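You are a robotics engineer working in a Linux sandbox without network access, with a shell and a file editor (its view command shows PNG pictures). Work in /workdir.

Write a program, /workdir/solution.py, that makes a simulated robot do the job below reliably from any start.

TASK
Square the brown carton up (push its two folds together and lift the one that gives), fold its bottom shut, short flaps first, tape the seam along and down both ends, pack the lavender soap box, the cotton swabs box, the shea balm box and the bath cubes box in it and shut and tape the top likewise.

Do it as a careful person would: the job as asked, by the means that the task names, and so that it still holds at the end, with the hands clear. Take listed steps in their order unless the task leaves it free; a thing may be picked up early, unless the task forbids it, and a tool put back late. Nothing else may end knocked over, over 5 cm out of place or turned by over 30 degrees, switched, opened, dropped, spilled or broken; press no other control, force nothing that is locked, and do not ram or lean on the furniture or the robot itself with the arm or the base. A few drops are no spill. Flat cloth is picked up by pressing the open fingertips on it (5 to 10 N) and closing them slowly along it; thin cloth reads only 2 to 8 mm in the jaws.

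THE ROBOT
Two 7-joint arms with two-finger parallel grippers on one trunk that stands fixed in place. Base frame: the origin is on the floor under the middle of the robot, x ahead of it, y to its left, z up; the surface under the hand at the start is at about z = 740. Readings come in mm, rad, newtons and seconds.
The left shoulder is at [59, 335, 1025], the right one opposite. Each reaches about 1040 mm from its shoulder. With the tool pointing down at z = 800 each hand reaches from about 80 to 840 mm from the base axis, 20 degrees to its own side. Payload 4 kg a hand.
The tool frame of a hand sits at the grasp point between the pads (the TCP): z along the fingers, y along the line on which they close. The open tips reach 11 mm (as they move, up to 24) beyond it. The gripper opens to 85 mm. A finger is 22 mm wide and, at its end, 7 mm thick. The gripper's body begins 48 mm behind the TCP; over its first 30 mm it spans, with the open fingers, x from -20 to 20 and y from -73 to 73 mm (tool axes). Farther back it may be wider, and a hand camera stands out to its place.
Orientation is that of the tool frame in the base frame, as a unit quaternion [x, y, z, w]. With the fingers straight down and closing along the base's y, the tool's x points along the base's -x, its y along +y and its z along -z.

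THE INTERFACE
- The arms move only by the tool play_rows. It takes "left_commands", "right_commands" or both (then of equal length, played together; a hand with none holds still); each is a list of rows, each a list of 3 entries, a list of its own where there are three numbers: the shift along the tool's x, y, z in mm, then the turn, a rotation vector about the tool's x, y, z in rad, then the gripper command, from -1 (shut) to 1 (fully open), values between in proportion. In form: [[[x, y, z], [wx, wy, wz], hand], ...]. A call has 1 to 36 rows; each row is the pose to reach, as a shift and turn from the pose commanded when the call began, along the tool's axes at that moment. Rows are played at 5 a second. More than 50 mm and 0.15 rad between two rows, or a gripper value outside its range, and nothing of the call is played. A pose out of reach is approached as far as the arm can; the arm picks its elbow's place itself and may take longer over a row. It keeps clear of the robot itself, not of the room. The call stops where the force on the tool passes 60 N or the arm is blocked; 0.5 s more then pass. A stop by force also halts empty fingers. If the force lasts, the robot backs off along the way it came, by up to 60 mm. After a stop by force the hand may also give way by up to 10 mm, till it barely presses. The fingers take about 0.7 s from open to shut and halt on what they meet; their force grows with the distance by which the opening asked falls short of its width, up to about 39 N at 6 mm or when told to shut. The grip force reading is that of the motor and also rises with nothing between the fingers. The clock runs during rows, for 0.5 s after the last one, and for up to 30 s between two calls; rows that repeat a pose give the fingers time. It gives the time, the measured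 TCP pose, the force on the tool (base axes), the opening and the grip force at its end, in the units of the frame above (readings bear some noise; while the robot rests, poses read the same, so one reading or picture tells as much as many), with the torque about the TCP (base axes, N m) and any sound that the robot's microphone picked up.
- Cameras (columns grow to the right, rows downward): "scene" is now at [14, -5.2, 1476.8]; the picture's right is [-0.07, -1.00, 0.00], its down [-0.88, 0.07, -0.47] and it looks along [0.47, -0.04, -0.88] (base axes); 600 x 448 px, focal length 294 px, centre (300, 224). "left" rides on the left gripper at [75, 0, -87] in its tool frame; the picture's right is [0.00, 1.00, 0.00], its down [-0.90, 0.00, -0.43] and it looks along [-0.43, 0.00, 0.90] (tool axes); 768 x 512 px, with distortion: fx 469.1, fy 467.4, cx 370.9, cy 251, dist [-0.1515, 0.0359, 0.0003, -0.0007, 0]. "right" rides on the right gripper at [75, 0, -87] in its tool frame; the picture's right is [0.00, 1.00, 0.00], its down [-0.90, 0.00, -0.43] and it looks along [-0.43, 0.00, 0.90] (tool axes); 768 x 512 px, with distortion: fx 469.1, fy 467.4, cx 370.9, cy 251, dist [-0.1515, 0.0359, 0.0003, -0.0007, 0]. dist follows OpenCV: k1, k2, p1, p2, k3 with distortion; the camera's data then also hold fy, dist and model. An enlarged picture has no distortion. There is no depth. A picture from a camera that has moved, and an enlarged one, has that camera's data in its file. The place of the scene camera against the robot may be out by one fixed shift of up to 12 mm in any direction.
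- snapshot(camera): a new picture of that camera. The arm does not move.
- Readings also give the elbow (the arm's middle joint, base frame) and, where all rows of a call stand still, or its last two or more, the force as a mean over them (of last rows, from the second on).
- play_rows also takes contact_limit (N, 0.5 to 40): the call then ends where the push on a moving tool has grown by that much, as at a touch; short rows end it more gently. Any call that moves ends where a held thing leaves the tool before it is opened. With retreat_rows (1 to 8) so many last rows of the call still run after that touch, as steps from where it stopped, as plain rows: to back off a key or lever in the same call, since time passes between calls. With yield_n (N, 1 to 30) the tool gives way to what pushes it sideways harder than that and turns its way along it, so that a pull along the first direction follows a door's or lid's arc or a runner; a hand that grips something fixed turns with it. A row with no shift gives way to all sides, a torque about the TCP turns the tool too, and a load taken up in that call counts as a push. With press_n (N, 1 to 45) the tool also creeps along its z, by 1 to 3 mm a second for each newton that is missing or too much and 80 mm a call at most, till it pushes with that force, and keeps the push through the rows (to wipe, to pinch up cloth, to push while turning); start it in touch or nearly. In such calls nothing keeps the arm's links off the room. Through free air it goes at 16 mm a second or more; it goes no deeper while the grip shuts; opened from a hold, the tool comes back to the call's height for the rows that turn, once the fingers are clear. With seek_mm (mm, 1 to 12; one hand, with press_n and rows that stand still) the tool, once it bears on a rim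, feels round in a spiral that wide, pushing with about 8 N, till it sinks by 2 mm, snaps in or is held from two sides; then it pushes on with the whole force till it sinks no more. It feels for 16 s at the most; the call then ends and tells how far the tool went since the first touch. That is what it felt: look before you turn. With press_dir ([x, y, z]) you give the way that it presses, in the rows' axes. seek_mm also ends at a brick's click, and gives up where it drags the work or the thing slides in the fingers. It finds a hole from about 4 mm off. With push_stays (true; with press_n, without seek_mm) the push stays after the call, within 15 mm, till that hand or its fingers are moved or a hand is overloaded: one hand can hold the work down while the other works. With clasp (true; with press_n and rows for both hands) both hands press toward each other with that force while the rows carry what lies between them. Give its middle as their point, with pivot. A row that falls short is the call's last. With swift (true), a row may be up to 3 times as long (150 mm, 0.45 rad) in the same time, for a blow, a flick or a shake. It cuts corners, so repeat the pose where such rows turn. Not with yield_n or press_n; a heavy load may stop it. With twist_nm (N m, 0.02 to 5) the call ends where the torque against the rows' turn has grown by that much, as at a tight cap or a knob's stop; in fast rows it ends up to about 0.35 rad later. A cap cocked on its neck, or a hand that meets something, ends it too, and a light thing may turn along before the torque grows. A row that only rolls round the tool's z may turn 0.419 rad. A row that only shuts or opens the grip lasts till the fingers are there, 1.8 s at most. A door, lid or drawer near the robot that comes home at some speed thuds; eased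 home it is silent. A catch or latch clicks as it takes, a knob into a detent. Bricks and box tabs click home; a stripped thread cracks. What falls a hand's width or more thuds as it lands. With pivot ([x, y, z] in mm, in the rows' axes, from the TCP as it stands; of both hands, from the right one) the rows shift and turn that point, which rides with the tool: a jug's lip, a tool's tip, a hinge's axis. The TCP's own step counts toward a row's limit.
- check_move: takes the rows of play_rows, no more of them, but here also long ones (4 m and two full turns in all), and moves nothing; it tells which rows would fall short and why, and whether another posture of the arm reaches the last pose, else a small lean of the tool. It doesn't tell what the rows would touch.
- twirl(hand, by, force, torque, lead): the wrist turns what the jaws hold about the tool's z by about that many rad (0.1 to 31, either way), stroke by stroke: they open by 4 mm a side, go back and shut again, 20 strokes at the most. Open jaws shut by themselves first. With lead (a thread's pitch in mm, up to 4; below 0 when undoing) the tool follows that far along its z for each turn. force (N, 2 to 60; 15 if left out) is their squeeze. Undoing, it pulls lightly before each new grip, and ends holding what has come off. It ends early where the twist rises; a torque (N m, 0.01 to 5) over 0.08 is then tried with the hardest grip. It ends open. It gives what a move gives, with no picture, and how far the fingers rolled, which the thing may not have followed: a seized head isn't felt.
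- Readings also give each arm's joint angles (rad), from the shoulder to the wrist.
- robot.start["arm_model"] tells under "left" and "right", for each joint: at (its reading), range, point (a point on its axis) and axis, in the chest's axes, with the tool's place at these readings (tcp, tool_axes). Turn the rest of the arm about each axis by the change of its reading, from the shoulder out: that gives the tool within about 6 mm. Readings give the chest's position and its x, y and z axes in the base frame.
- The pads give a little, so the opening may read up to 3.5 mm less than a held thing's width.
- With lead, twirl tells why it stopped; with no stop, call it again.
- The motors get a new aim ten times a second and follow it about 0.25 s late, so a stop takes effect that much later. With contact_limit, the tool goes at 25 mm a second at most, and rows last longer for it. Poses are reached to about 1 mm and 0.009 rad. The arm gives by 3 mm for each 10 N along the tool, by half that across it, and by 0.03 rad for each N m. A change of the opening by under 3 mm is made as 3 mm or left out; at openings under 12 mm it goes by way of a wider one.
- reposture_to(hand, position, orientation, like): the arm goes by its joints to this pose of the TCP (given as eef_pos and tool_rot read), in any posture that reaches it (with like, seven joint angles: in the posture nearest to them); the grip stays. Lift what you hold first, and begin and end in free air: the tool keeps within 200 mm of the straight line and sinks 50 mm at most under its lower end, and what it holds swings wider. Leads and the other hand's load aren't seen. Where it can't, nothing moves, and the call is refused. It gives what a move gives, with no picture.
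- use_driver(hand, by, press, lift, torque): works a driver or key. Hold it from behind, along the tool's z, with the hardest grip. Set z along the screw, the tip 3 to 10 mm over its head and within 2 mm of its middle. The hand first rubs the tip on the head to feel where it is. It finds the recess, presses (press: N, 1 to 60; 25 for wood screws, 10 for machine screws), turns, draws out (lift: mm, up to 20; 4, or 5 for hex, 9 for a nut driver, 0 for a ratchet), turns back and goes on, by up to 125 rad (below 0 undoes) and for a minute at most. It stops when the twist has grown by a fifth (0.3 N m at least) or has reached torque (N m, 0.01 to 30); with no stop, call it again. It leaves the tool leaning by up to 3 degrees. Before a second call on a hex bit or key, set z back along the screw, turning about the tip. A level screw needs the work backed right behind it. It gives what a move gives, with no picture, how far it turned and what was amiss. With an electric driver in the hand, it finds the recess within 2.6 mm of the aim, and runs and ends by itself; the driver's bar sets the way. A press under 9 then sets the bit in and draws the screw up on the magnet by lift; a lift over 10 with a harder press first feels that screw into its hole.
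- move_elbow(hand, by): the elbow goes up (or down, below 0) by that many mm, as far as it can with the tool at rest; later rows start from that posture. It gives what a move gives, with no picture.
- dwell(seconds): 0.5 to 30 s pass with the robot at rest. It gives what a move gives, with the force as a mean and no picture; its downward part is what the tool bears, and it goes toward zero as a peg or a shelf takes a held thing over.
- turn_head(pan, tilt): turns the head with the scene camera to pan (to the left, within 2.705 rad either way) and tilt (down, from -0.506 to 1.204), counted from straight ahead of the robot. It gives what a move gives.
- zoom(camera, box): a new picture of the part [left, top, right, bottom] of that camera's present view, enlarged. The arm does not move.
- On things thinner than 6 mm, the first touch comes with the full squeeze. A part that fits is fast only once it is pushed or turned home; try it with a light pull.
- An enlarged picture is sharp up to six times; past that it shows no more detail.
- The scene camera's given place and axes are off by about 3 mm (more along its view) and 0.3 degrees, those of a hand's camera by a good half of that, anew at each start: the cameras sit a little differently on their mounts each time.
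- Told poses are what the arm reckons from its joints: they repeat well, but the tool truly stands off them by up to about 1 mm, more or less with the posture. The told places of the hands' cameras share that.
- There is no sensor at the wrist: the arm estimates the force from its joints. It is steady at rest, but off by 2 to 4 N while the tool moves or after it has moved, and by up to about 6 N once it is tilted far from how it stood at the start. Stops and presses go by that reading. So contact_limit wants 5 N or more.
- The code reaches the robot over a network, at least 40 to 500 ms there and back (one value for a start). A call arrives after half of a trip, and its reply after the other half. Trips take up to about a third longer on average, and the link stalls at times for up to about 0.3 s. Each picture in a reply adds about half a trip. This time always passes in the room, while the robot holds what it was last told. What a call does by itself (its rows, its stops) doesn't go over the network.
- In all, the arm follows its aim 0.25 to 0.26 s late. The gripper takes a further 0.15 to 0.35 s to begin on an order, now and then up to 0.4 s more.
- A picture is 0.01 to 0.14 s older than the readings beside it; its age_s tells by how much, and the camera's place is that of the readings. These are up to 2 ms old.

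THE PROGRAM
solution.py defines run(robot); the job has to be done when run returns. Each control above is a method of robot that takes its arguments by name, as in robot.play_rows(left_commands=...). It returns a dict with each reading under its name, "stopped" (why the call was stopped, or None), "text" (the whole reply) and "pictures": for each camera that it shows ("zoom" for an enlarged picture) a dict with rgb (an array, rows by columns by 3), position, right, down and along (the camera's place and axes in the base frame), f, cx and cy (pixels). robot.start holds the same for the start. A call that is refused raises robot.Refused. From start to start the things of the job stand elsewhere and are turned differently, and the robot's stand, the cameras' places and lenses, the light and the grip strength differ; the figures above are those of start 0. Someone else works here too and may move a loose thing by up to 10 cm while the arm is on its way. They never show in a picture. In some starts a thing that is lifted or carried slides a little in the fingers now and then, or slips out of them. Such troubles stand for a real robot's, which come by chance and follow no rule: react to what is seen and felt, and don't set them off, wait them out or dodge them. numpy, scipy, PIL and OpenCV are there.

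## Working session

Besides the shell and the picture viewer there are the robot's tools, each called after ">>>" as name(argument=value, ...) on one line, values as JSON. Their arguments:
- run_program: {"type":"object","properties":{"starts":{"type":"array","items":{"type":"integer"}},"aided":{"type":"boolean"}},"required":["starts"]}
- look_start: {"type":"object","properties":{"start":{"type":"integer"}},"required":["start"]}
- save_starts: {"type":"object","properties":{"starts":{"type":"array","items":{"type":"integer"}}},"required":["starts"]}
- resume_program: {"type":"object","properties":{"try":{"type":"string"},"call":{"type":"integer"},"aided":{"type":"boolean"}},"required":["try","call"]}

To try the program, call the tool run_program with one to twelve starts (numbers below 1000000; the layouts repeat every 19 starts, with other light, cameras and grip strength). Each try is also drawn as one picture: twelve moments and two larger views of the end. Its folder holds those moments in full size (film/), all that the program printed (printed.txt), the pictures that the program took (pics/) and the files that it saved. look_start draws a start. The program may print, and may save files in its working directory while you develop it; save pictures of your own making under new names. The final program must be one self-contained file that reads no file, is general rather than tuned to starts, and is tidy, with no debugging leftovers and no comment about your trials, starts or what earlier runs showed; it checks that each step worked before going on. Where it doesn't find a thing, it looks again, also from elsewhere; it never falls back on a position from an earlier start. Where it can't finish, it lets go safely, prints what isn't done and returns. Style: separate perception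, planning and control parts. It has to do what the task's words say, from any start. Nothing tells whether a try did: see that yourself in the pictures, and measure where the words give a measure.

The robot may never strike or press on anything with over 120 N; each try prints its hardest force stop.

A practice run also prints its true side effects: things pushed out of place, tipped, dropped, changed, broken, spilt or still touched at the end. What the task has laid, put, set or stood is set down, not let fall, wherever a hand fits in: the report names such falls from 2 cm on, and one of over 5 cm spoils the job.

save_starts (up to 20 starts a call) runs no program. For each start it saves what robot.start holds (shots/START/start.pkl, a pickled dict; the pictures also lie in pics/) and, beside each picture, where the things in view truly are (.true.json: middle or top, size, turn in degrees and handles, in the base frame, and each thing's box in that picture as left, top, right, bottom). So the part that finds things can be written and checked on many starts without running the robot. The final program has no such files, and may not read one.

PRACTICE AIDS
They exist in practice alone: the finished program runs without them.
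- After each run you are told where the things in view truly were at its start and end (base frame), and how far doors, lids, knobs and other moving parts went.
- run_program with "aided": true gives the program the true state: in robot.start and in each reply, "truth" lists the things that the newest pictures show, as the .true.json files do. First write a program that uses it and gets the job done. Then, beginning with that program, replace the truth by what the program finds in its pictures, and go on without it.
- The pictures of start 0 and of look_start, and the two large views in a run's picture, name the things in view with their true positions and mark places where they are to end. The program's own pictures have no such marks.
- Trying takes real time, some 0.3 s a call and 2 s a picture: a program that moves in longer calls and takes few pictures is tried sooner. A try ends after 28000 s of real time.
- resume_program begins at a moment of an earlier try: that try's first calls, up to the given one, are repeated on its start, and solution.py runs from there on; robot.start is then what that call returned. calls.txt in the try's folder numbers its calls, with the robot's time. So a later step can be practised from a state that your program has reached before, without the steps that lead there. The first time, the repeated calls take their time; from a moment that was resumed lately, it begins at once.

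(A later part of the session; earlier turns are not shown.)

>>> run_program(starts=[302,190,208,209,210,211,212,213,215,216,217,218], aided=true)

```text
start 302: the program ran to its end; ended at 864 s after 351 calls; force stops 0; side effects: none; picture: runs/066_start302/film.png
truly, at the start (base frame, mm): brown carton middle [482.0, -231.0, 742.0], turned -73.0 degrees; lavender soap box middle [557.0, 128.0, 761.0], turned 149.0 degrees; brown carton inside top [439.0, -245.0, 818.0], turned -73.0 degrees; cotton swabs box middle [414.0, 62.0, 764.0], turned 149.0 degrees; shea balm box middle [480.0, 173.0, 764.0], turned 149.0 degrees; bath cubes box middle [491.0, 16.0, 762.0], turned 149.0 degrees; brown carton back wall middle [527.0, -374.0, 751.0], turned to 178.0 degrees (shut 90.0, open 0.0); grey goods tray middle [486.0, 95.0, 746.0], turned 149.0 degrees; brown carton back bottom flap middle [442.0, -401.0, 751.0], turned to 0.0 degrees (shut 90.0, open 0.0); brown carton back top flap middle [611.0, -348.0, 751.0], turned to 0.0 degrees (shut 90.0, open 0.0); brown carton front bottom flap middle [397.0, -258.0, 742.0], turned to 0.0 degrees (shut 90.0, open 0.0); brown carton left wall middle [471.0, -198.0, 748.0], turned to 2.0 degrees (shut 90.0, open 0.0); brown carton left bottom flap middle [390.0, -223.0, 748.0], turned to 0.0 degrees (shut 90.0, open 0.0); brown carton front top flap middle [566.0, -205.0, 742.0], turned to 0.0 degrees (shut 90.0, open 0.0); brown carton left top flap middle [552.0, -172.0, 748.0], turned to 0.0 degrees (shut 90.0, open 0.0); red tape gun middle [485.0, -652.0, 769.0], turned -15.0 degrees
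truly, at the end (base frame, mm): brown carton middle [478.0, -249.0, 792.0], turned -129.0 degrees; red tape gun middle [479.0, -652.0, 769.0], turned -15.0 degrees; brown carton right top flap middle [372.0, -257.0, 839.0], turned to 89.7 degrees (shut 90.0, open 0.0); brown carton right wall middle [348.0, -287.0, 792.0], turned to 89.9 degrees (shut 90.0, open 0.0); brown carton front top flap middle [449.0, -225.0, 843.0], turned to 89.6 degrees (shut 90.0, open 0.0); grey goods tray middle [486.0, 95.0, 746.0], turned 149.0 degrees; brown carton back top flap middle [389.0, -176.0, 843.0], turned to 89.7 degrees (shut 90.0, open 0.0); brown carton left top flap middle [465.0, -144.0, 839.0], turned to 89.7 degrees (shut 90.0, open 0.0); brown carton back wall middle [359.0, -152.0, 792.0], turned to 90.1 degrees (shut 90.0, open 0.0)
truly, parts that move: brown carton back wall turns from 90 (shut) to 0 (open) degrees: 178 at the start, 45 to 178 on the way, 90.1 at the end; brown carton back bottom flap turns from 90 (shut) to 0 (open) degrees: 0 at the start, -0.3 to 90 on the way, 90 at the end; brown carton back top flap turns from 90 (shut) to 0 (open) degrees: 0 at the start, 0 to 89.7 on the way, 89.7 at the end; brown carton front bottom flap turns from 90 (shut) to 0 (open) degrees: 0 at the start, 0 to 90.1 on the way, 90 at the end; brown carton left wall turns from 90 (shut) to 0 (open) degrees: 2 at the start, 2 to 135 on the way, 89.9 at the end; brown carton left bottom flap turns from 90 (shut) to 0 (open) degrees: 0 at the start, 0 to 92.4 on the way, 89.7 at the end; brown carton front top flap turns from 90 (shut) to 0 (open) degrees: 0 at the start, -0.4 to 89.7 on the way, 89.6 at the end; brown carton left top flap turns from 90 (shut) to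 0 (open) degrees: 0 at the start, 0 to 90.3 on the way, 89.7 at the end
7    > carton (475 -233 -72.9) tube 2 [0, 0, 0] err [-0.4 -7.2  0.1] [e0.49 c0.51 n133 s40 [ 475.  -232.8  -72.9] 0.2s]
s17=349 s18=351 1247s real

start 190: the program ran to its end; ended at 313 s after 127 calls; force stops 0; side effects: none; picture: runs/066_start190/film.png
truly, at the start (base frame, mm): brown carton middle [529.0, -145.0, 742.0], turned -95.0 degrees; lavender soap box middle [592.0, 80.0, 761.0], turned 34.0 degrees; brown carton inside top [485.0, -140.0, 818.0], turned -95.0 degrees; cotton swabs box middle [592.0, 238.0, 764.0], turned 34.0 degrees; shea balm box middle [666.0, 131.0, 764.0], turned 34.0 degrees; bath cubes box middle [518.0, 187.0, 762.0], turned 34.0 degrees; brown carton back wall middle [515.0, -294.0, 751.0], turned to 178.0 degrees (shut 90.0, open 0.0); brown carton left wall middle [532.0, -110.0, 748.0], turned to 2.0 degrees (shut 90.0, open 0.0); brown carton back bottom flap middle [426.0, -285.0, 751.0], turned to 0.0 degrees (shut 90.0, open 0.0); brown carton front bottom flap middle [440.0, -136.0, 742.0], turned to 0.0 degrees (shut 90.0, open 0.0); brown carton left bottom flap middle [448.0, -102.0, 748.0], turned to 0.0 degrees (shut 90.0, open 0.0); brown carton back top flap middle [603.0, -302.0, 751.0], turned to 0.0 degrees (shut 90.0, open 0.0); brown carton front top flap middle [617.0, -153.0, 742.0], turned to 0.0 degrees (shut 90.0, open 0.0); brown carton left top flap middle [617.0, -118.0, 748.0], turned to 0.0 degrees (shut 90.0, open 0.0); grey goods tray middle [592.0, 159.0, 746.0], turned 34.0 degrees; carton leaflet middle [877.0, -250.0, 873.0], turned -92.0 degrees
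truly, at the end (base frame, mm): brown carton middle [427.0, -40.0, 866.0], turned -139.0 degrees; lavender soap box middle [592.0, 80.0, 761.0], turned 34.0 degrees; brown carton inside top [477.0, -98.0, 911.0], turned -139.0 degrees; cotton swabs box middle [592.0, 238.0, 764.0], turned 34.0 degrees; shea balm box middle [666.0, 131.0, 764.0], turned 34.0 degrees; bath cubes box middle [518.0, 187.0, 762.0], turned 34.0 degrees; red tape gun middle [480.0, -612.0, 767.0], turned 52.0 degrees; grey goods tray middle [592.0, 159.0, 746.0], turned 34.0 degrees; brown carton right wall middle [392.0, -171.0, 866.0], turned to 89.8 degrees (shut 90.0, open 0.0); brown carton right bottom flap middle [421.0, -147.0, 916.0], turned to 86.5 degrees (shut 90.0, open 0.0); brown carton back bottom flap middle [510.0, -137.0, 945.0], turned to 44.0 degrees (shut 90.0, open 0.0); brown carton back wall middle [527.0, -157.0, 866.0], turned to 90.2 degrees (shut 90.0, open 0.0); brown carton front bottom flap middle [445.0, -61.0, 943.0], turned to 46.9 degrees (shut 90.0, open 0.0); brown carton left bottom flap middle [533.0, -50.0, 915.0], turned to 86.8 degrees (shut 90.0, open 0.0); brown carton left wall middle [562.0, -26.0, 866.0], turned to 89.8 degrees (shut 90.0, open 0.0); brown carton right top flap middle [392.0, -171.0, 782.0], turned to -0.0 degrees (shut 90.0, open 0.0)
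truly, parts that move: brown carton back wall turns from 90 (shut) to 0 (open) degrees: 178 at the start, 45 to 178 on the way, 90.2 at the end; brown carton left wall turns from 90 (shut) to 0 (open) degrees: 2 at the start, 2 to 135 on the way, 89.8 at the end; brown carton back bottom flap turns from 90 (shut) to 0 (open) degrees: 0 at the start, -0.1 to 86 on the way, 44 at the end; brown carton front bottom flap turns from 90 (shut) to 0 (open) degrees: 0 at the start, 0 to 85.4 on the way, 46.9 at the end; brown carton left bottom flap turns from 90 (shut) to 0 (open) degrees: 0 at the start, 0 to 92.1 on the way, 86.8 at the end; brown carton back top flap turns from 90 (shut) to 0 (open) degrees: 0 at the start, -0.5 to 1.3 on the way, 1.3 at the end; brown carton front top flap turns from 90 (shut) to 0 (open) degrees: 0 at the start, 0 to 3.4 on the way, 1.9 at the end; brown carton left top flap turns from 90 (shut) to 0 (open) degrees: 0 at the start, 0 to 0 on the way, 0 at the end
Could not tape the bottom at attempt 1: the right hand has lost its hold.
TROUBLE call 91 the right hand has lost its hold ['lift:1677', 'move:1649', '_check_loads:1534']
Could not tape the bottom at attempt 2: the tape gun is not to be seen.
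TROUBLE call 99 the tape gun is not to be seen ['take_gun:2035', 'g:2530', 'find_gun:1028']
Could not tape the bottom at attempt 3: the tape gun is not to be seen.
TROUBLE call 107 the tape gun is not to be seen ['take_gun:2035', 'g:2530', 'find_gun:1028']
Could not tape the bottom at attempt 4: the tape gun is not to be seen.
TROUBLE call 115 the tape gun is not to be seen ['take_gun:2035', 'g:2530', 'find_gun:1028']
Could not tape the bottom at attempt 5: the tape gun is not to be seen.
TROUBLE call 123 the tape gun is not to be seen ['take_gun:2035', 'g:2530', 'find_gun:1028']
FAILED Trouble gave up: tape the bottom ['run:2583']
s4=61 s5=80 422s real

start 208: the program ran to its end; ended at 812 s after 364 calls; force stops 0; side effects: none; picture: runs/066_start208/film.png
truly, at the start (base frame, mm): brown carton middle [476.0, -121.0, 742.0], turned -84.0 degrees; lavender soap box middle [624.0, 176.0, 761.0], turned 95.0 degrees; brown carton inside top [432.0, -126.0, 818.0], turned -84.0 degrees; cotton swabs box middle [486.0, 254.0, 764.0], turned 95.0 degrees; shea balm box middle [616.0, 266.0, 764.0], turned 95.0 degrees; bath cubes box middle [494.0, 164.0, 762.0], turned 95.0 degrees; brown carton left wall middle [472.0, -86.0, 748.0], turned to 2.0 degrees (shut 90.0, open 0.0); brown carton left bottom flap middle [388.0, -96.0, 748.0], turned to 0.0 degrees (shut 90.0, open 0.0); brown carton front bottom flap middle [388.0, -131.0, 742.0], turned to 0.0 degrees (shut 90.0, open 0.0); brown carton left top flap middle [557.0, -76.0, 748.0], turned to 0.0 degrees (shut 90.0, open 0.0); brown carton front top flap middle [565.0, -111.0, 742.0], turned to 0.0 degrees (shut 90.0, open 0.0); brown carton back wall middle [493.0,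 -270.0, 751.0], turned to 178.0 degrees (shut 90.0, open 0.0); brown carton back bottom flap middle [405.0, -280.0, 751.0], turned to 0.0 degrees (shut 90.0, open 0.0); grey goods tray middle [555.0, 215.0, 746.0], turned 95.0 degrees; brown carton back top flap middle [582.0, -260.0, 751.0], turned to 0.0 degrees (shut 90.0, open 0.0); carton leaflet middle [769.0, -221.0, 873.0], turned -86.0 degrees
truly, at the end (base frame, mm): brown carton middle [500.0, -179.0, 792.0], turned -139.0 degrees; red tape gun middle [452.0, -443.0, 769.0], turned -7.0 degrees; grey goods tray middle [555.0, 215.0, 746.0], turned 95.0 degrees; brown carton right top flap middle [394.0, -168.0, 839.0], turned to 89.7 degrees (shut 90.0, open 0.0); brown carton right wall middle [365.0, -193.0, 792.0], turned to 90.1 degrees (shut 90.0, open 0.0); brown carton front top flap middle [475.0, -150.0, 843.0], turned to 90.0 degrees (shut 90.0, open 0.0)
truly, parts that move: brown carton left wall turns from 90 (shut) to 0 (open) degrees: 2 at the start, 2 to 135 on the way, 90.1 at the end; brown carton left bottom flap turns from 90 (shut) to 0 (open) degrees: 0 at the start, 0 to 91.7 on the way, 89.7 at the end; brown carton front bottom flap turns from 90 (shut) to 0 (open) degrees: 0 at the start, 0 to 90.3 on the way, 90 at the end; brown carton left top flap turns from 90 (shut) to 0 (open) degrees: 0 at the start, 0 to 89.7 on the way, 89.7 at the end; brown carton front top flap turns from 90 (shut) to 0 (open) degrees: 0 at the start, -0.3 to 90 on the way, 90 at the end; brown carton back wall turns from 90 (shut) to 0 (open) degrees: 178 at the start, 45 to 178 on the way, 89.9 at the end; brown carton back bottom flap turns from 90 (shut) to 0 (open) degrees: 0 at the start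, 0 to 90.3 on the way, 90 at the end; brown carton back top flap turns from 90 (shut) to 0 (open) degrees: 0 at the start, -0.7 to 90 on the way, 90 at the end
7    > carton (472 -112 -83.2) tube 2 [0, 0, 0] err [-9.1 -2.8  0.8] [e0.34 c0.50 n135 s20 [ 472.2 -112.2  -83.2] 0.2s]
Could not pack the shea balm box at attempt 1: the left hand has lost its hold.
TROUBLE call 241 the left hand has lost its hold ['put_in:2245', 'move:1649', '_check_loads:1534']
s17=362 s18=364 1189s real

start 209: the program ran to its end; ended at 793 s after 351 calls; force stops 0; side effects: none; picture: runs/066_start209/film.png
truly, at the start (base frame, mm): brown carton middle [529.0, -145.0, 742.0], turned -95.0 degrees; lavender soap box middle [592.0, 80.0, 761.0], turned 34.0 degrees; brown carton inside top [485.0, -140.0, 818.0], turned -95.0 degrees; cotton swabs box middle [592.0, 238.0, 764.0], turned 34.0 degrees; shea balm box middle [666.0, 131.0, 764.0], turned 34.0 degrees; bath cubes box middle [518.0, 187.0, 762.0], turned 34.0 degrees; grey goods tray middle [592.0, 159.0, 746.0], turned 34.0 degrees; brown carton front bottom flap middle [440.0, -136.0, 742.0], turned to 0.0 degrees (shut 90.0, open 0.0); brown carton left bottom flap middle [448.0, -102.0, 748.0], turned to 0.0 degrees (shut 90.0, open 0.0); brown carton back bottom flap middle [426.0, -285.0, 751.0], turned to 0.0 degrees (shut 90.0, open 0.0); brown carton left wall middle [532.0, -110.0, 748.0], turned to 2.0 degrees (shut 90.0, open 0.0); brown carton back wall middle [515.0, -294.0, 751.0], turned to 178.0 degrees (shut 90.0, open 0.0); brown carton left top flap middle [617.0, -118.0, 748.0], turned to 0.0 degrees (shut 90.0, open 0.0); brown carton front top flap middle [617.0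, -153.0, 742.0], turned to 0.0 degrees (shut 90.0, open 0.0); brown carton back top flap middle [603.0, -302.0, 751.0], turned to 0.0 degrees (shut 90.0, open 0.0)
truly, at the end (base frame, mm): brown carton middle [530.0, -189.0, 792.0], turned -140.0 degrees; red tape gun middle [545.0, -559.0, 769.0], turned -2.0 degrees; grey goods tray middle [592.0, 159.0, 746.0], turned 34.0 degrees; brown carton right top flap middle [424.0, -178.0, 839.0], turned to 89.7 degrees (shut 90.0, open 0.0); brown carton right wall middle [395.0, -203.0, 792.0], turned to 89.9 degrees (shut 90.0, open 0.0); brown carton front top flap middle [505.0, -160.0, 843.0], turned to 89.9 degrees (shut 90.0, open 0.0)
truly, parts that move: brown carton front bottom flap turns from 90 (shut) to 0 (open) degrees: 0 at the start, 0 to 90.1 on the way, 90 at the end; brown carton left bottom flap turns from 90 (shut) to 0 (open) degrees: 0 at the start, 0 to 91.7 on the way, 89.7 at the end; brown carton back bottom flap turns from 90 (shut) to 0 (open) degrees: 0 at the start, 0 to 90 on the way, 90 at the end; brown carton left wall turns from 90 (shut) to 0 (open) degrees: 2 at the start, 2 to 135 on the way, 89.9 at the end; brown carton back wall turns from 90 (shut) to 0 (open) degrees: 178 at the start, 45 to 178 on the way, 90.1 at the end; brown carton left top flap turns from 90 (shut) to 0 (open) degrees: 0 at the start, 0 to 90.4 on the way, 89.7 at the end; brown carton front top flap turns from 90 (shut) to 0 (open) degrees: 0 at the start, -0.1 to 90 on the way, 89.9 at the end; brown carton back top flap turns from 90 (shut) to 0 (open) degrees: 0 at the start, -0.5 to 90 on the way, 90 at the end
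s17=349 s18=351 1196s real

start 210: the program ran to its end; ended at 1018 s after 363 calls; force stops 0; side effects: none; picture: runs/066_start210/film.png
truly, at the start (base frame, mm): brown carton middle [463.0, -148.0, 742.0], turned -121.0 degrees; lavender soap box middle [372.0, 165.0, 761.0], turned -30.0 degrees; brown carton inside top [425.0, -125.0, 818.0], turned -121.0 degrees; cotton swabs box middle [515.0, 232.0, 764.0], turned -30.0 degrees; shea balm box middle [450.0, 120.0, 764.0], turned -30.0 degrees; bath cubes box middle [438.0, 277.0, 762.0], turned -30.0 degrees; grey goods tray middle [444.0, 199.0, 746.0], turned -30.0 degrees; brown carton left top flap middle [554.0, -162.0, 748.0], turned to 0.0 degrees (shut 90.0, open 0.0); brown carton left wall middle [481.0, -118.0, 748.0], turned to 2.0 degrees (shut 90.0, open 0.0); brown carton front top flap middle [539.0, -194.0, 742.0], turned to 0.0 degrees (shut 90.0, open 0.0); brown carton left bottom flap middle [409.0, -74.0, 748.0], turned to 0.0 degrees (shut 90.0, open 0.0); brown carton front bottom flap middle [387.0, -102.0, 742.0], turned to 0.0 degrees (shut 90.0, open 0.0); brown carton back top flap middle [461.0, -322.0, 751.0], turned to 0.0 degrees (shut 90.0, open 0.0); brown carton back wall middle [385.0, -276.0, 751.0], turned to 178.0 degrees (shut 90.0, open 0.0); carton leaflet middle [808.0, -184.0, 873.0], turned -72.0 degrees; brown carton back bottom flap middle [309.0, -230.0, 751.0], turned to 0.0 degrees (shut 90.0, open 0.0)
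truly, at the end (base frame, mm): brown carton middle [501.0, -188.0, 792.0], turned -140.0 degrees; red tape gun middle [448.0, -494.0, 769.0], turned -26.0 degrees; grey goods tray middle [444.0, 199.0, 746.0], turned -30.0 degrees; brown carton right top flap middle [395.0, -176.0, 839.0], turned to 89.7 degrees (shut 90.0, open 0.0); brown carton right wall middle [366.0, -201.0, 792.0], turned to 89.8 degrees (shut 90.0, open 0.0); brown carton front top flap middle [476.0, -159.0, 843.0], turned to 90.0 degrees (shut 90.0, open 0.0)
truly, parts that move: brown carton left top flap turns from 90 (shut) to 0 (open) degrees: 0 at the start, 0 to 90.4 on the way, 89.7 at the end; brown carton left wall turns from 90 (shut) to 0 (open) degrees: 2 at the start, 2 to 135 on the way, 89.8 at the end; brown carton front top flap turns from 90 (shut) to 0 (open) degrees: 0 at the start, -0.3 to 90 on the way, 90 at the end; brown carton left bottom flap turns from 90 (shut) to 0 (open) degrees: 0 at the start, 0 to 92.3 on the way, 89.7 at the end; brown carton front bottom flap turns from 90 (shut) to 0 (open) degrees: 0 at the start, 0 to 90.3 on the way, 90 at the end; brown carton back top flap turns from 90 (shut) to 0 (open) degrees: 0 at the start, 0 to 90 on the way, 90 at the end; brown carton back wall turns from 90 (shut) to 0 (open) degrees: 178 at the start, 45 to 178 on the way, 90.2 at the end; brown carton back bottom flap turns from 90 (shut) to 0 (open) degrees: 0 at the start, -0.3 to 90.3 on the way, 90 at the end
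Could not pack the lavender soap box at attempt 1: something is in the way of the lavender soap box.
TROUBLE call 198 something is in the way of the lavender soap box ['pack:2269', 'take_box:2213']
s17=361 s18=363 1409s real

start 211: the program ran to its end; ended at 938 s after 380 calls; force stops 0; side effects: none; picture: runs/066_start211/film.png
truly, at the start (base frame, mm): brown carton middle [411.0, -220.0, 742.0], turned -121.0 degrees; lavender soap box middle [515.0, 145.0, 761.0], turned 74.0 degrees; brown carton inside top [373.0, -197.0, 818.0], turned -121.0 degrees; cotton swabs box middle [415.0, 268.0, 764.0], turned 74.0 degrees; shea balm box middle [540.0, 232.0, 764.0], turned 74.0 degrees; bath cubes box middle [390.0, 181.0, 762.0], turned 74.0 degrees; carton leaflet middle [737.0, -225.0, 873.0], turned -103.0 degrees; brown carton left top flap middle [502.0, -233.0, 748.0], turned to 0.0 degrees (shut 90.0, open 0.0); brown carton front top flap middle [487.0, -265.0, 742.0], turned to 0.0 degrees (shut 90.0, open 0.0); brown carton left wall middle [429.0, -189.0, 748.0], turned to 2.0 degrees (shut 90.0, open 0.0); brown carton back top flap middle [411.0, -394.0, 751.0], turned to 0.0 degrees (shut 90.0, open 0.0); grey goods tray middle [465.0, 207.0, 746.0], turned 74.0 degrees; brown carton left bottom flap middle [356.0, -146.0, 748.0], turned to 0.0 degrees (shut 90.0, open 0.0); brown carton back wall middle [335.0, -349.0, 751.0], turned to 178.0 degrees (shut 90.0, open 0.0); brown carton front bottom flap middle [334.0, -175.0, 742.0], turned to 0.0 degrees (shut 90.0, open 0.0); brown carton back bottom flap middle [258.0, -304.0, 751.0], turned to 0.0 degrees (shut 90.0, open 0.0)
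truly, at the end (base frame, mm): brown carton middle [517.0, -152.0, 792.0], turned -145.0 degrees; red tape gun middle [395.0, -567.0, 769.0], turned -20.0 degrees; grey goods tray middle [465.0, 207.0, 746.0], turned 74.0 degrees; brown carton right top flap middle [412.0, -131.0, 839.0], turned to 89.7 degrees (shut 90.0, open 0.0); brown carton left top flap middle [533.0, -47.0, 839.0], turned to 89.7 degrees (shut 90.0, open 0.0); brown carton back wall middle [428.0, -26.0, 792.0], turned to 90.3 degrees (shut 90.0, open 0.0); brown carton back top flap middle [450.0, -57.0, 843.0], turned to 90.0 degrees (shut 90.0, open 0.0); brown carton right wall middle [381.0, -153.0, 792.0], turned to 89.7 degrees (shut 90.0, open 0.0); brown carton front top flap middle [495.0, -120.0, 843.0], turned to 90.0 degrees (shut 90.0, open 0.0); brown carton left wall middle [564.0, -25.0, 792.0], turned to 89.7 degrees (shut 90.0, open 0.0)
truly, parts that move: brown carton left top flap turns from 90 (shut) to 0 (open) degrees: 0 at the start, 0 to 89.9 on the way, 89.7 at the end; brown carton front top flap turns from 90 (shut) to 0 (open) degrees: 0 at the start, -0.3 to 90 on the way, 90 at the end; brown carton left wall turns from 90 (shut) to 0 (open) degrees: 2 at the start, 2 to 135 on the way, 89.7 at the end; brown carton back top flap turns from 90 (shut) to 0 (open) degrees: 0 at the start, 0 to 90 on the way, 90 at the end; brown carton left bottom flap turns from 90 (shut) to 0 (open) degrees: 0 at the start, 0 to 92.2 on the way, 89.7 at the end; brown carton back wall turns from 90 (shut) to 0 (open) degrees: 178 at the start, 45 to 178 on the way, 90.3 at the end; brown carton front bottom flap turns from 90 (shut) to 0 (open) degrees: 0 at the start, 0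 to 90.3 on the way, 90 at the end; brown carton back bottom flap turns from 90 (shut) to 0 (open) degrees: 0 at the start, 0 to 90.3 on the way, 90 at the end
Could not square the carton up at attempt 1: the carton does not stay square.
TROUBLE call 35 the carton does not stay square ['square_up:1886']
s17=378 s18=380 1288s real

start 212: the program ran to its end; ended at 987 s after 394 calls; force stops 0; side effects: none; picture: runs/066_start212/film.png
truly, at the start (base frame, mm): brown carton middle [440.0, -125.0, 742.0], turned -90.0 degrees; lavender soap box middle [481.0, 181.0, 761.0], turned 29.0 degrees; brown carton inside top [395.0, -125.0, 818.0], turned -90.0 degrees; cotton swabs box middle [495.0, 339.0, 764.0], turned 29.0 degrees; shea balm box middle [559.0, 226.0, 764.0], turned 29.0 degrees; bath cubes box middle [417.0, 295.0, 762.0], turned 29.0 degrees; brown carton left wall middle [440.0, -90.0, 748.0], turned to 2.0 degrees (shut 90.0, open 0.0); brown carton left top flap middle [525.0, -90.0, 748.0], turned to 0.0 degrees (shut 90.0, open 0.0); brown carton left bottom flap middle [355.0, -90.0, 748.0], turned to 0.0 degrees (shut 90.0, open 0.0); brown carton front top flap middle [529.0, -125.0, 742.0], turned to 0.0 degrees (shut 90.0, open 0.0); brown carton front bottom flap middle [351.0, -125.0, 742.0], turned to 0.0 degrees (shut 90.0, open 0.0); grey goods tray middle [488.0, 260.0, 746.0], turned 29.0 degrees; brown carton back wall middle [440.0, -275.0, 751.0], turned to 178.0 degrees (shut 90.0, open 0.0); brown carton back top flap middle [529.0, -275.0, 751.0], turned to 0.0 degrees (shut 90.0, open 0.0); brown carton back bottom flap middle [351.0, -275.0, 751.0], turned to 0.0 degrees (shut 90.0, open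 0.0); carton leaflet middle [770.0, -180.0, 873.0], turned -90.0 degrees
truly, at the end (base frame, mm): brown carton middle [509.0, -167.0, 792.0], turned -140.0 degrees; red tape gun middle [458.0, -517.0, 769.0], turned 0.0 degrees; grey goods tray middle [488.0, 260.0, 746.0], turned 29.0 degrees; brown carton right top flap middle [403.0, -156.0, 839.0], turned to 89.7 degrees (shut 90.0, open 0.0); brown carton right wall middle [374.0, -181.0, 792.0], turned to 89.8 degrees (shut 90.0, open 0.0); brown carton front top flap middle [485.0, -138.0, 843.0], turned to 90.0 degrees (shut 90.0, open 0.0); brown carton left top flap middle [516.0, -61.0, 839.0], turned to 89.7 degrees (shut 90.0, open 0.0)
truly, parts that move: brown carton left wall turns from 90 (shut) to 0 (open) degrees: 2 at the start, 2 to 135 on the way, 89.8 at the end; brown carton left top flap turns from 90 (shut) to 0 (open) degrees: 0 at the start, 0 to 91.1 on the way, 89.7 at the end; brown carton left bottom flap turns from 90 (shut) to 0 (open) degrees: 0 at the start, 0 to 92.8 on the way, 89.7 at the end; brown carton front top flap turns from 90 (shut) to 0 (open) degrees: 0 at the start, -0.1 to 90 on the way, 90 at the end; brown carton front bottom flap turns from 90 (shut) to 0 (open) degrees: 0 at the start, 0 to 90.3 on the way, 90 at the end; brown carton back wall turns from 90 (shut) to 0 (open) degrees: 178 at the start, 45 to 178 on the way, 90.2 at the end; brown carton back top flap turns from 90 (shut) to 0 (open) degrees: 0 at the start, 0 to 90 on the way, 90 at the end; brown carton back bottom flap turns from 90 (shut) to 0 (open) degrees: 0 at the start, -0.1 to 90.3 on the way, 90 at the end
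Could not pack the shea balm box at attempt 1: the left hand has lost its hold.
TROUBLE call 239 the left hand has lost its hold ['put_in:2245', 'move:1649', '_check_loads:1534']
Could not pack the bath cubes box at attempt 1: the left hand has lost its hold.
TROUBLE call 274 the left hand has lost its hold ['put_in:2245', 'move:1649', '_check_loads:1534']
Could not pack the bath cubes box at attempt 2: the left hand has lost its hold.
TROUBLE call 289 the left hand has lost its hold ['put_in:2245', 'move:1649', '_check_loads:1534']
s17=392 s18=394 1388s real

start 213: the program ran to its end; ended at 839 s after 358 calls; force stops 0; side effects: none; picture: runs/066_start213/film.png
truly, at the start (base frame, mm): lavender soap box middle [507.0, 208.0, 761.0], turned 175.0 degrees; brown carton inside top [324.0, -202.0, 818.0], turned -61.0 degrees; cotton swabs box middle [405.0, 86.0, 764.0], turned 175.0 degrees; shea balm box middle [417.0, 216.0, 764.0], turned 175.0 degrees; bath cubes box middle [495.0, 78.0, 762.0], turned 175.0 degrees; grey goods tray middle [456.0, 147.0, 746.0], turned 175.0 degrees; brown carton back top flap middle [513.0, -269.0, 751.0], turned to 0.0 degrees (shut 90.0, open 0.0); brown carton back wall middle [435.0, -312.0, 751.0], turned to 178.0 degrees (shut 90.0, open 0.0); carton leaflet middle [694.0, -245.0, 873.0], turned -74.0 degrees; brown carton back bottom flap middle [358.0, -355.0, 751.0], turned to 0.0 degrees (shut 90.0, open 0.0); brown carton front top flap middle [441.0, -138.0, 742.0], turned to 0.0 degrees (shut 90.0, open 0.0); brown carton left top flap middle [420.0, -109.0, 748.0], turned to 0.0 degrees (shut 90.0, open 0.0); brown carton left wall middle [346.0, -150.0, 748.0], turned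 to 2.0 degrees (shut 90.0, open 0.0); brown carton front bottom flap middle [285.0, -224.0, 742.0], turned to 0.0 degrees (shut 90.0, open 0.0); brown carton left bottom flap middle [272.0, -191.0, 748.0], turned to 0.0 degrees (shut 90.0, open 0.0); red tape gun middle [394.0, -576.0, 769.0], turned 7.0 degrees
truly, at the end (base frame, mm): brown carton middle [453.0, -194.0, 792.0], turned -125.0 degrees; red tape gun middle [390.0, -575.0, 769.0], turned 7.0 degrees; grey goods tray middle [456.0, 147.0, 746.0], turned 175.0 degrees; brown carton right top flap middle [348.0, -210.0, 839.0], turned to 89.7 degrees (shut 90.0, open 0.0); brown carton right wall middle [326.0, -242.0, 792.0], turned to 89.9 degrees (shut 90.0, open 0.0); brown carton front top flap middle [422.0, -172.0, 843.0], turned to 89.7 degrees (shut 90.0, open 0.0); carton leaflet middle [694.0, -245.0, 873.0], turned -74.0 degrees; brown carton back top flap middle [358.0, -128.0, 843.0], turned to 89.8 degrees (shut 90.0, open 0.0)
truly, parts that move: brown carton back top flap turns from 90 (shut) to 0 (open) degrees: 0 at the start, -0.2 to 89.8 on the way, 89.8 at the end; brown carton back wall turns from 90 (shut) to 0 (open) degrees: 178 at the start, 45 to 178 on the way, 90.1 at the end; brown carton back bottom flap turns from 90 (shut) to 0 (open) degrees: 0 at the start, -0.4 to 90.1 on the way, 90 at the end; brown carton front top flap turns from 90 (shut) to 0 (open) degrees: 0 at the start, -0.2 to 89.7 on the way, 89.7 at the end; brown carton left top flap turns from 90 (shut) to 0 (open) degrees: 0 at the start, 0 to 89.9 on the way, 89.7 at the end; brown carton left wall turns from 90 (shut) to 0 (open) degrees: 2 at the start, 2 to 135 on the way, 89.9 at the end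; brown carton front bottom flap turns from 90 (shut) to 0 (open) degrees: 0 at the start, 0 to 90.3 on the way, 90 at the end; brown carton left bottom flap turns from 90 (shut) to 0 (open) degrees: 0 at the start, 0 to 92.3 on the way, 89.7 at the end
7    > carton (369 -172 -61.2) tube 2 [0, 0, 0] err [-5.2  9.7 -0.2] [e0.40 c0.83 n138 s50 [ 369.  -171.8  -61.2] 0.2s]
s17=356 s18=358 1224s real

start 215: the program ran to its end; ended at 812 s after 351 calls; force stops 0; side effects: none; picture: runs/066_start215/film.png
truly, at the start (base frame, mm): brown carton middle [450.0, -159.0, 742.0], turned -106.0 degrees; lavender soap box middle [594.0, 150.0, 761.0], turned 85.0 degrees; brown carton inside top [408.0, -147.0, 818.0], turned -106.0 degrees; cotton swabs box middle [472.0, 250.0, 764.0], turned 85.0 degrees; shea balm box middle [601.0, 239.0, 764.0], turned 85.0 degrees; bath cubes box middle [464.0, 160.0, 762.0], turned 85.0 degrees; grey goods tray middle [533.0, 200.0, 746.0], turned 85.0 degrees; brown carton left wall middle [460.0, -125.0, 748.0], turned to 2.0 degrees (shut 90.0, open 0.0); brown carton left bottom flap middle [379.0, -102.0, 748.0], turned to 0.0 degrees (shut 90.0, open 0.0); brown carton front bottom flap middle [365.0, -134.0, 742.0], turned to 0.0 degrees (shut 90.0, open 0.0); brown carton left top flap middle [542.0, -149.0, 748.0], turned to 0.0 degrees (shut 90.0, open 0.0); brown carton front top flap middle [536.0, -184.0, 742.0], turned to 0.0 degrees (shut 90.0, open 0.0); brown carton back wall middle [408.0, -303.0, 751.0], turned to 178.0 degrees (shut 90.0, open 0.0); brown carton back bottom flap middle [323.0, -278.0, 751.0], turned to 0.0 degrees (shut 90.0, open 0.0); brown carton back top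 flap middle [494.0, -328.0, 751.0], turned to 0.0 degrees (shut 90.0, open 0.0); carton leaflet middle [776.0, -245.0, 873.0], turned -101.0 degrees
truly, at the end (base frame, mm): brown carton middle [517.0, -152.0, 792.0], turned -145.0 degrees; red tape gun middle [463.0, -602.0, 769.0], turned 1.0 degrees; grey goods tray middle [533.0, 200.0, 746.0], turned 85.0 degrees; brown carton right top flap middle [413.0, -132.0, 839.0], turned to 89.7 degrees (shut 90.0, open 0.0); brown carton left top flap middle [533.0, -47.0, 839.0], turned to 89.7 degrees (shut 90.0, open 0.0); brown carton back wall middle [429.0, -27.0, 792.0], turned to 90.2 degrees (shut 90.0, open 0.0); brown carton back top flap middle [451.0, -58.0, 843.0], turned to 90.0 degrees (shut 90.0, open 0.0); brown carton right wall middle [381.0, -154.0, 792.0], turned to 89.8 degrees (shut 90.0, open 0.0); brown carton front top flap middle [495.0, -121.0, 843.0], turned to 90.0 degrees (shut 90.0, open 0.0)
truly, parts that move: brown carton left wall turns from 90 (shut) to 0 (open) degrees: 2 at the start, 2 to 135 on the way, 89.8 at the end; brown carton left bottom flap turns from 90 (shut) to 0 (open) degrees: 0 at the start, 0 to 92.1 on the way, 89.7 at the end; brown carton front bottom flap turns from 90 (shut) to 0 (open) degrees: 0 at the start, 0 to 90.3 on the way, 90 at the end; brown carton left top flap turns from 90 (shut) to 0 (open) degrees: 0 at the start, 0 to 90.1 on the way, 89.7 at the end; brown carton front top flap turns from 90 (shut) to 0 (open) degrees: 0 at the start, -0.7 to 90 on the way, 90 at the end; brown carton back wall turns from 90 (shut) to 0 (open) degrees: 178 at the start, 45 to 178 on the way, 90.2 at the end; brown carton back bottom flap turns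 from 90 (shut) to 0 (open) degrees: 0 at the start, -0.1 to 90.3 on the way, 90 at the end; brown carton back top flap turns from 90 (shut) to 0 (open) degrees: 0 at the start, -0.2 to 90 on the way, 90 at the end
s17=349 s18=351 1183s real

start 216: the program ran to its end; ended at 853 s after 368 calls; force stops 0; side effects: none; picture: runs/066_start216/film.png
truly, at the start (base frame, mm): brown carton middle [369.0, -83.0, 742.0], turned -67.0 degrees; lavender soap box middle [486.0, 177.0, 761.0], turned 64.0 degrees; brown carton inside top [328.0, -101.0, 818.0], turned -67.0 degrees; cotton swabs box middle [410.0, 315.0, 764.0], turned 64.0 degrees; shea balm box middle [526.0, 257.0, 764.0], turned 64.0 degrees; bath cubes box middle [370.0, 234.0, 762.0], turned 64.0 degrees; carton leaflet middle [684.0, -152.0, 873.0], turned -84.0 degrees; brown carton back top flap middle [509.0, -186.0, 751.0], turned to 0.0 degrees (shut 90.0, open 0.0); grey goods tray middle [448.0, 246.0, 746.0], turned 64.0 degrees; brown carton front top flap middle [450.0, -48.0, 742.0], turned to 0.0 degrees (shut 90.0, open 0.0); brown carton left top flap middle [433.0, -17.0, 748.0], turned to 0.0 degrees (shut 90.0, open 0.0); brown carton back wall middle [428.0, -221.0, 751.0], turned to 178.0 degrees (shut 90.0, open 0.0); brown carton left wall middle [355.0, -51.0, 748.0], turned to 2.0 degrees (shut 90.0, open 0.0); brown carton back bottom flap middle [346.0, -256.0, 751.0], turned to 0.0 degrees (shut 90.0, open 0.0); brown carton front bottom flap middle [287.0, -118.0, 742.0], turned to 0.0 degrees (shut 90.0, open 0.0); brown carton left bottom flap middle [277.0, -84.0, 748.0], turned to 0.0 degrees (shut 90.0, open 0.0)
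truly, at the end (base frame, mm): brown carton middle [424.0, -115.0, 792.0], turned -125.0 degrees; red tape gun middle [412.0, -501.0, 769.0], turned -15.0 degrees; grey goods tray middle [448.0, 246.0, 746.0], turned 64.0 degrees; brown carton left wall middle [425.0, 21.0, 792.0], turned to 89.9 degrees (shut 90.0, open 0.0); brown carton left top flap middle [403.0, -11.0, 839.0], turned to 89.8 degrees (shut 90.0, open 0.0); brown carton right top flap middle [319.0, -132.0, 839.0], turned to 89.8 degrees (shut 90.0, open 0.0)
truly, parts that move: brown carton back top flap turns from 90 (shut) to 0 (open) degrees: 0 at the start, -0.4 to 90.1 on the way, 90.1 at the end; brown carton front top flap turns from 90 (shut) to 0 (open) degrees: 0 at the start, -0.9 to 90.2 on the way, 90.1 at the end; brown carton left top flap turns from 90 (shut) to 0 (open) degrees: 0 at the start, 0 to 91 on the way, 89.8 at the end; brown carton back wall turns from 90 (shut) to 0 (open) degrees: 178 at the start, 45 to 178 on the way, 90.1 at the end; brown carton left wall turns from 90 (shut) to 0 (open) degrees: 2 at the start, 2 to 135 on the way, 89.9 at the end; brown carton back bottom flap turns from 90 (shut) to 0 (open) degrees: 0 at the start, -0.3 to 90.2 on the way, 90 at the end; brown carton front bottom flap turns from 90 (shut) to 0 (open) degrees: 0 at the start, 0 to 90.2 on the way, 90 at the end; brown carton left bottom flap turns from 90 (shut) to 0 (open) degrees: 0 at the start, 0 to 92.1 on the way, 89.7 at the end
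Could not pack the shea balm box at attempt 1: the shea balm box is not under the hand.
TROUBLE call 244 the shea balm box is not under the hand ['take_box:2203', 'g:2530', 'box:1069']
s17=366 s18=368 1235s real

start 217: the program ran to its end; ended at 836 s after 357 calls; force stops 0; side effects: none; picture: runs/066_start217/film.png
truly, at the start (base frame, mm): brown carton middle [390.0, -275.0, 742.0], turned -90.0 degrees; lavender soap box middle [323.0, 34.0, 761.0], turned 4.0 degrees; brown carton inside top [346.0, -275.0, 818.0], turned -90.0 degrees; cotton swabs box middle [403.0, 170.0, 764.0], turned 4.0 degrees; shea balm box middle [413.0, 41.0, 764.0], turned 4.0 degrees; bath cubes box middle [313.0, 164.0, 762.0], turned 4.0 degrees; grey goods tray middle [363.0, 102.0, 746.0], turned 4.0 degrees; brown carton left top flap middle [475.0, -240.0, 748.0], turned to 0.0 degrees (shut 90.0, open 0.0); brown carton front top flap middle [479.0, -275.0, 742.0], turned to 0.0 degrees (shut 90.0, open 0.0); brown carton left wall middle [390.0, -240.0, 748.0], turned to 2.0 degrees (shut 90.0, open 0.0); brown carton back top flap middle [479.0, -425.0, 751.0], turned to 0.0 degrees (shut 90.0, open 0.0); brown carton back wall middle [390.0, -425.0, 751.0], turned to 178.0 degrees (shut 90.0, open 0.0); carton leaflet middle [720.0, -330.0, 873.0], turned -90.0 degrees; brown carton left bottom flap middle [305.0, -240.0, 748.0], turned to 0.0 degrees (shut 90.0, open 0.0); brown carton front bottom flap middle [301.0, -275.0, 742.0], turned to 0.0 degrees (shut 90.0, open 0.0); brown carton back bottom flap middle [301.0, -425.0, 751.0], turned to 0.0 degrees (shut 90.0, open 0.0)
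truly, at the end (base frame, mm): brown carton middle [489.0, -250.0, 792.0], turned -140.0 degrees; red tape gun middle [407.0, -669.0, 769.0], turned 0.0 degrees; brown carton right top flap middle [383.0, -239.0, 839.0], turned to 89.7 degrees (shut 90.0, open 0.0); brown carton front top flap middle [464.0, -221.0, 843.0], turned to 89.8 degrees (shut 90.0, open 0.0); brown carton right wall middle [354.0, -264.0, 792.0], turned to 89.9 degrees (shut 90.0, open 0.0); grey goods tray middle [363.0, 102.0, 746.0], turned 4.0 degrees; carton leaflet middle [720.0, -330.0, 873.0], turned -90.0 degrees; brown carton back top flap middle [414.0, -162.0, 843.0], turned to 89.9 degrees (shut 90.0, open 0.0); brown carton left top flap middle [495.0, -144.0, 839.0], turned to 89.7 degrees (shut 90.0, open 0.0)
truly, parts that move: brown carton left top flap turns from 90 (shut) to 0 (open) degrees: 0 at the start, 0 to 90.7 on the way, 89.7 at the end; brown carton front top flap turns from 90 (shut) to 0 (open) degrees: 0 at the start, -0.1 to 89.8 on the way, 89.8 at the end; brown carton left wall turns from 90 (shut) to 0 (open) degrees: 2 at the start, 2 to 135 on the way, 89.9 at the end; brown carton back top flap turns from 90 (shut) to 0 (open) degrees: 0 at the start, 0 to 89.9 on the way, 89.9 at the end; brown carton back wall turns from 90 (shut) to 0 (open) degrees: 178 at the start, 45 to 178 on the way, 90.1 at the end; brown carton left bottom flap turns from 90 (shut) to 0 (open) degrees: 0 at the start, 0 to 92.3 on the way, 89.7 at the end; brown carton front bottom flap turns from 90 (shut) to 0 (open) degrees: 0 at the start, 0 to 90.1 on the way, 90 at the end; brown carton back bottom flap turns from 90 (shut) to 0 (open) degrees: 0 at the start,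 -0.5 to 90 on the way, 90 at the end
s17=355 s18=357 1241s real

start 218: the program ran to its end; ended at 985 s after 359 calls; force stops 0; side effects: none; picture: runs/066_start218/film.png
truly, at the start (base frame, mm): brown carton middle [447.0, -163.0, 742.0], turned -75.0 degrees; lavender soap box middle [620.0, 101.0, 761.0], turned 104.0 degrees; brown carton inside top [404.0, -175.0, 818.0], turned -75.0 degrees; cotton swabs box middle [472.0, 157.0, 764.0], turned 104.0 degrees; shea balm box middle [598.0, 189.0, 764.0], turned 104.0 degrees; bath cubes box middle [494.0, 70.0, 762.0], turned 104.0 degrees; brown carton back top flap middle [571.0, -285.0, 751.0], turned to 0.0 degrees (shut 90.0, open 0.0); brown carton back wall middle [485.0, -308.0, 751.0], turned to 178.0 degrees (shut 90.0, open 0.0); carton leaflet middle [757.0, -253.0, 873.0], turned -95.0 degrees; brown carton back bottom flap middle [400.0, -331.0, 751.0], turned to 0.0 degrees (shut 90.0, open 0.0); brown carton front top flap middle [533.0, -140.0, 742.0], turned to 0.0 degrees (shut 90.0, open 0.0); grey goods tray middle [546.0, 129.0, 746.0], turned 104.0 degrees; brown carton left top flap middle [520.0, -107.0, 748.0], turned to 0.0 degrees (shut 90.0, open 0.0); brown carton left wall middle [438.0, -129.0, 748.0], turned to 2.0 degrees (shut 90.0, open 0.0); brown carton front bottom flap middle [361.0, -186.0, 742.0], turned to 0.0 degrees (shut 90.0, open 0.0); brown carton left bottom flap middle [356.0, -151.0, 748.0], turned to 0.0 degrees (shut 90.0, open 0.0)
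truly, at the end (base frame, mm): brown carton middle [502.0, -219.0, 792.0], turned -140.0 degrees; red tape gun middle [446.0, -557.0, 769.0], turned -10.0 degrees; brown carton right top flap middle [396.0, -208.0, 839.0], turned to 89.7 degrees (shut 90.0, open 0.0); grey goods tray middle [546.0, 129.0, 746.0], turned 104.0 degrees; brown carton right wall middle [367.0, -232.0, 792.0], turned to 90.0 degrees (shut 90.0, open 0.0); brown carton front top flap middle [477.0, -190.0, 843.0], turned to 90.0 degrees (shut 90.0, open 0.0); brown carton back top flap middle [428.0, -131.0, 843.0], turned to 90.0 degrees (shut 90.0, open 0.0)
truly, parts that move: brown carton back top flap turns from 90 (shut) to 0 (open) degrees: 0 at the start, -0.4 to 90 on the way, 90 at the end; brown carton back wall turns from 90 (shut) to 0 (open) degrees: 178 at the start, 45 to 178 on the way, 90 at the end; brown carton back bottom flap turns from 90 (shut) to 0 (open) degrees: 0 at the start, 0 to 90.2 on the way, 90 at the end; brown carton front top flap turns from 90 (shut) to 0 (open) degrees: 0 at the start, -0.2 to 90 on the way, 90 at the end; brown carton left top flap turns from 90 (shut) to 0 (open) degrees: 0 at the start, 0 to 90.6 on the way, 89.7 at the end; brown carton left wall turns from 90 (shut) to 0 (open) degrees: 2 at the start, 2 to 135 on the way, 90 at the end; brown carton front bottom flap turns from 90 (shut) to 0 (open) degrees: 0 at the start, 0 to 90.3 on the way, 90 at the end; brown carton left bottom flap turns from 90 (shut) to 0 (open) degrees: 0 at the start, 0 to 92.2 on the way, 89.7 at the end
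Could not pack the lavender soap box at attempt 1: something is in the way of the lavender soap box.
TROUBLE call 196 something is in the way of the lavender soap box ['pack:2269', 'take_box:2213']
s17=357 s18=359 1376s real
```

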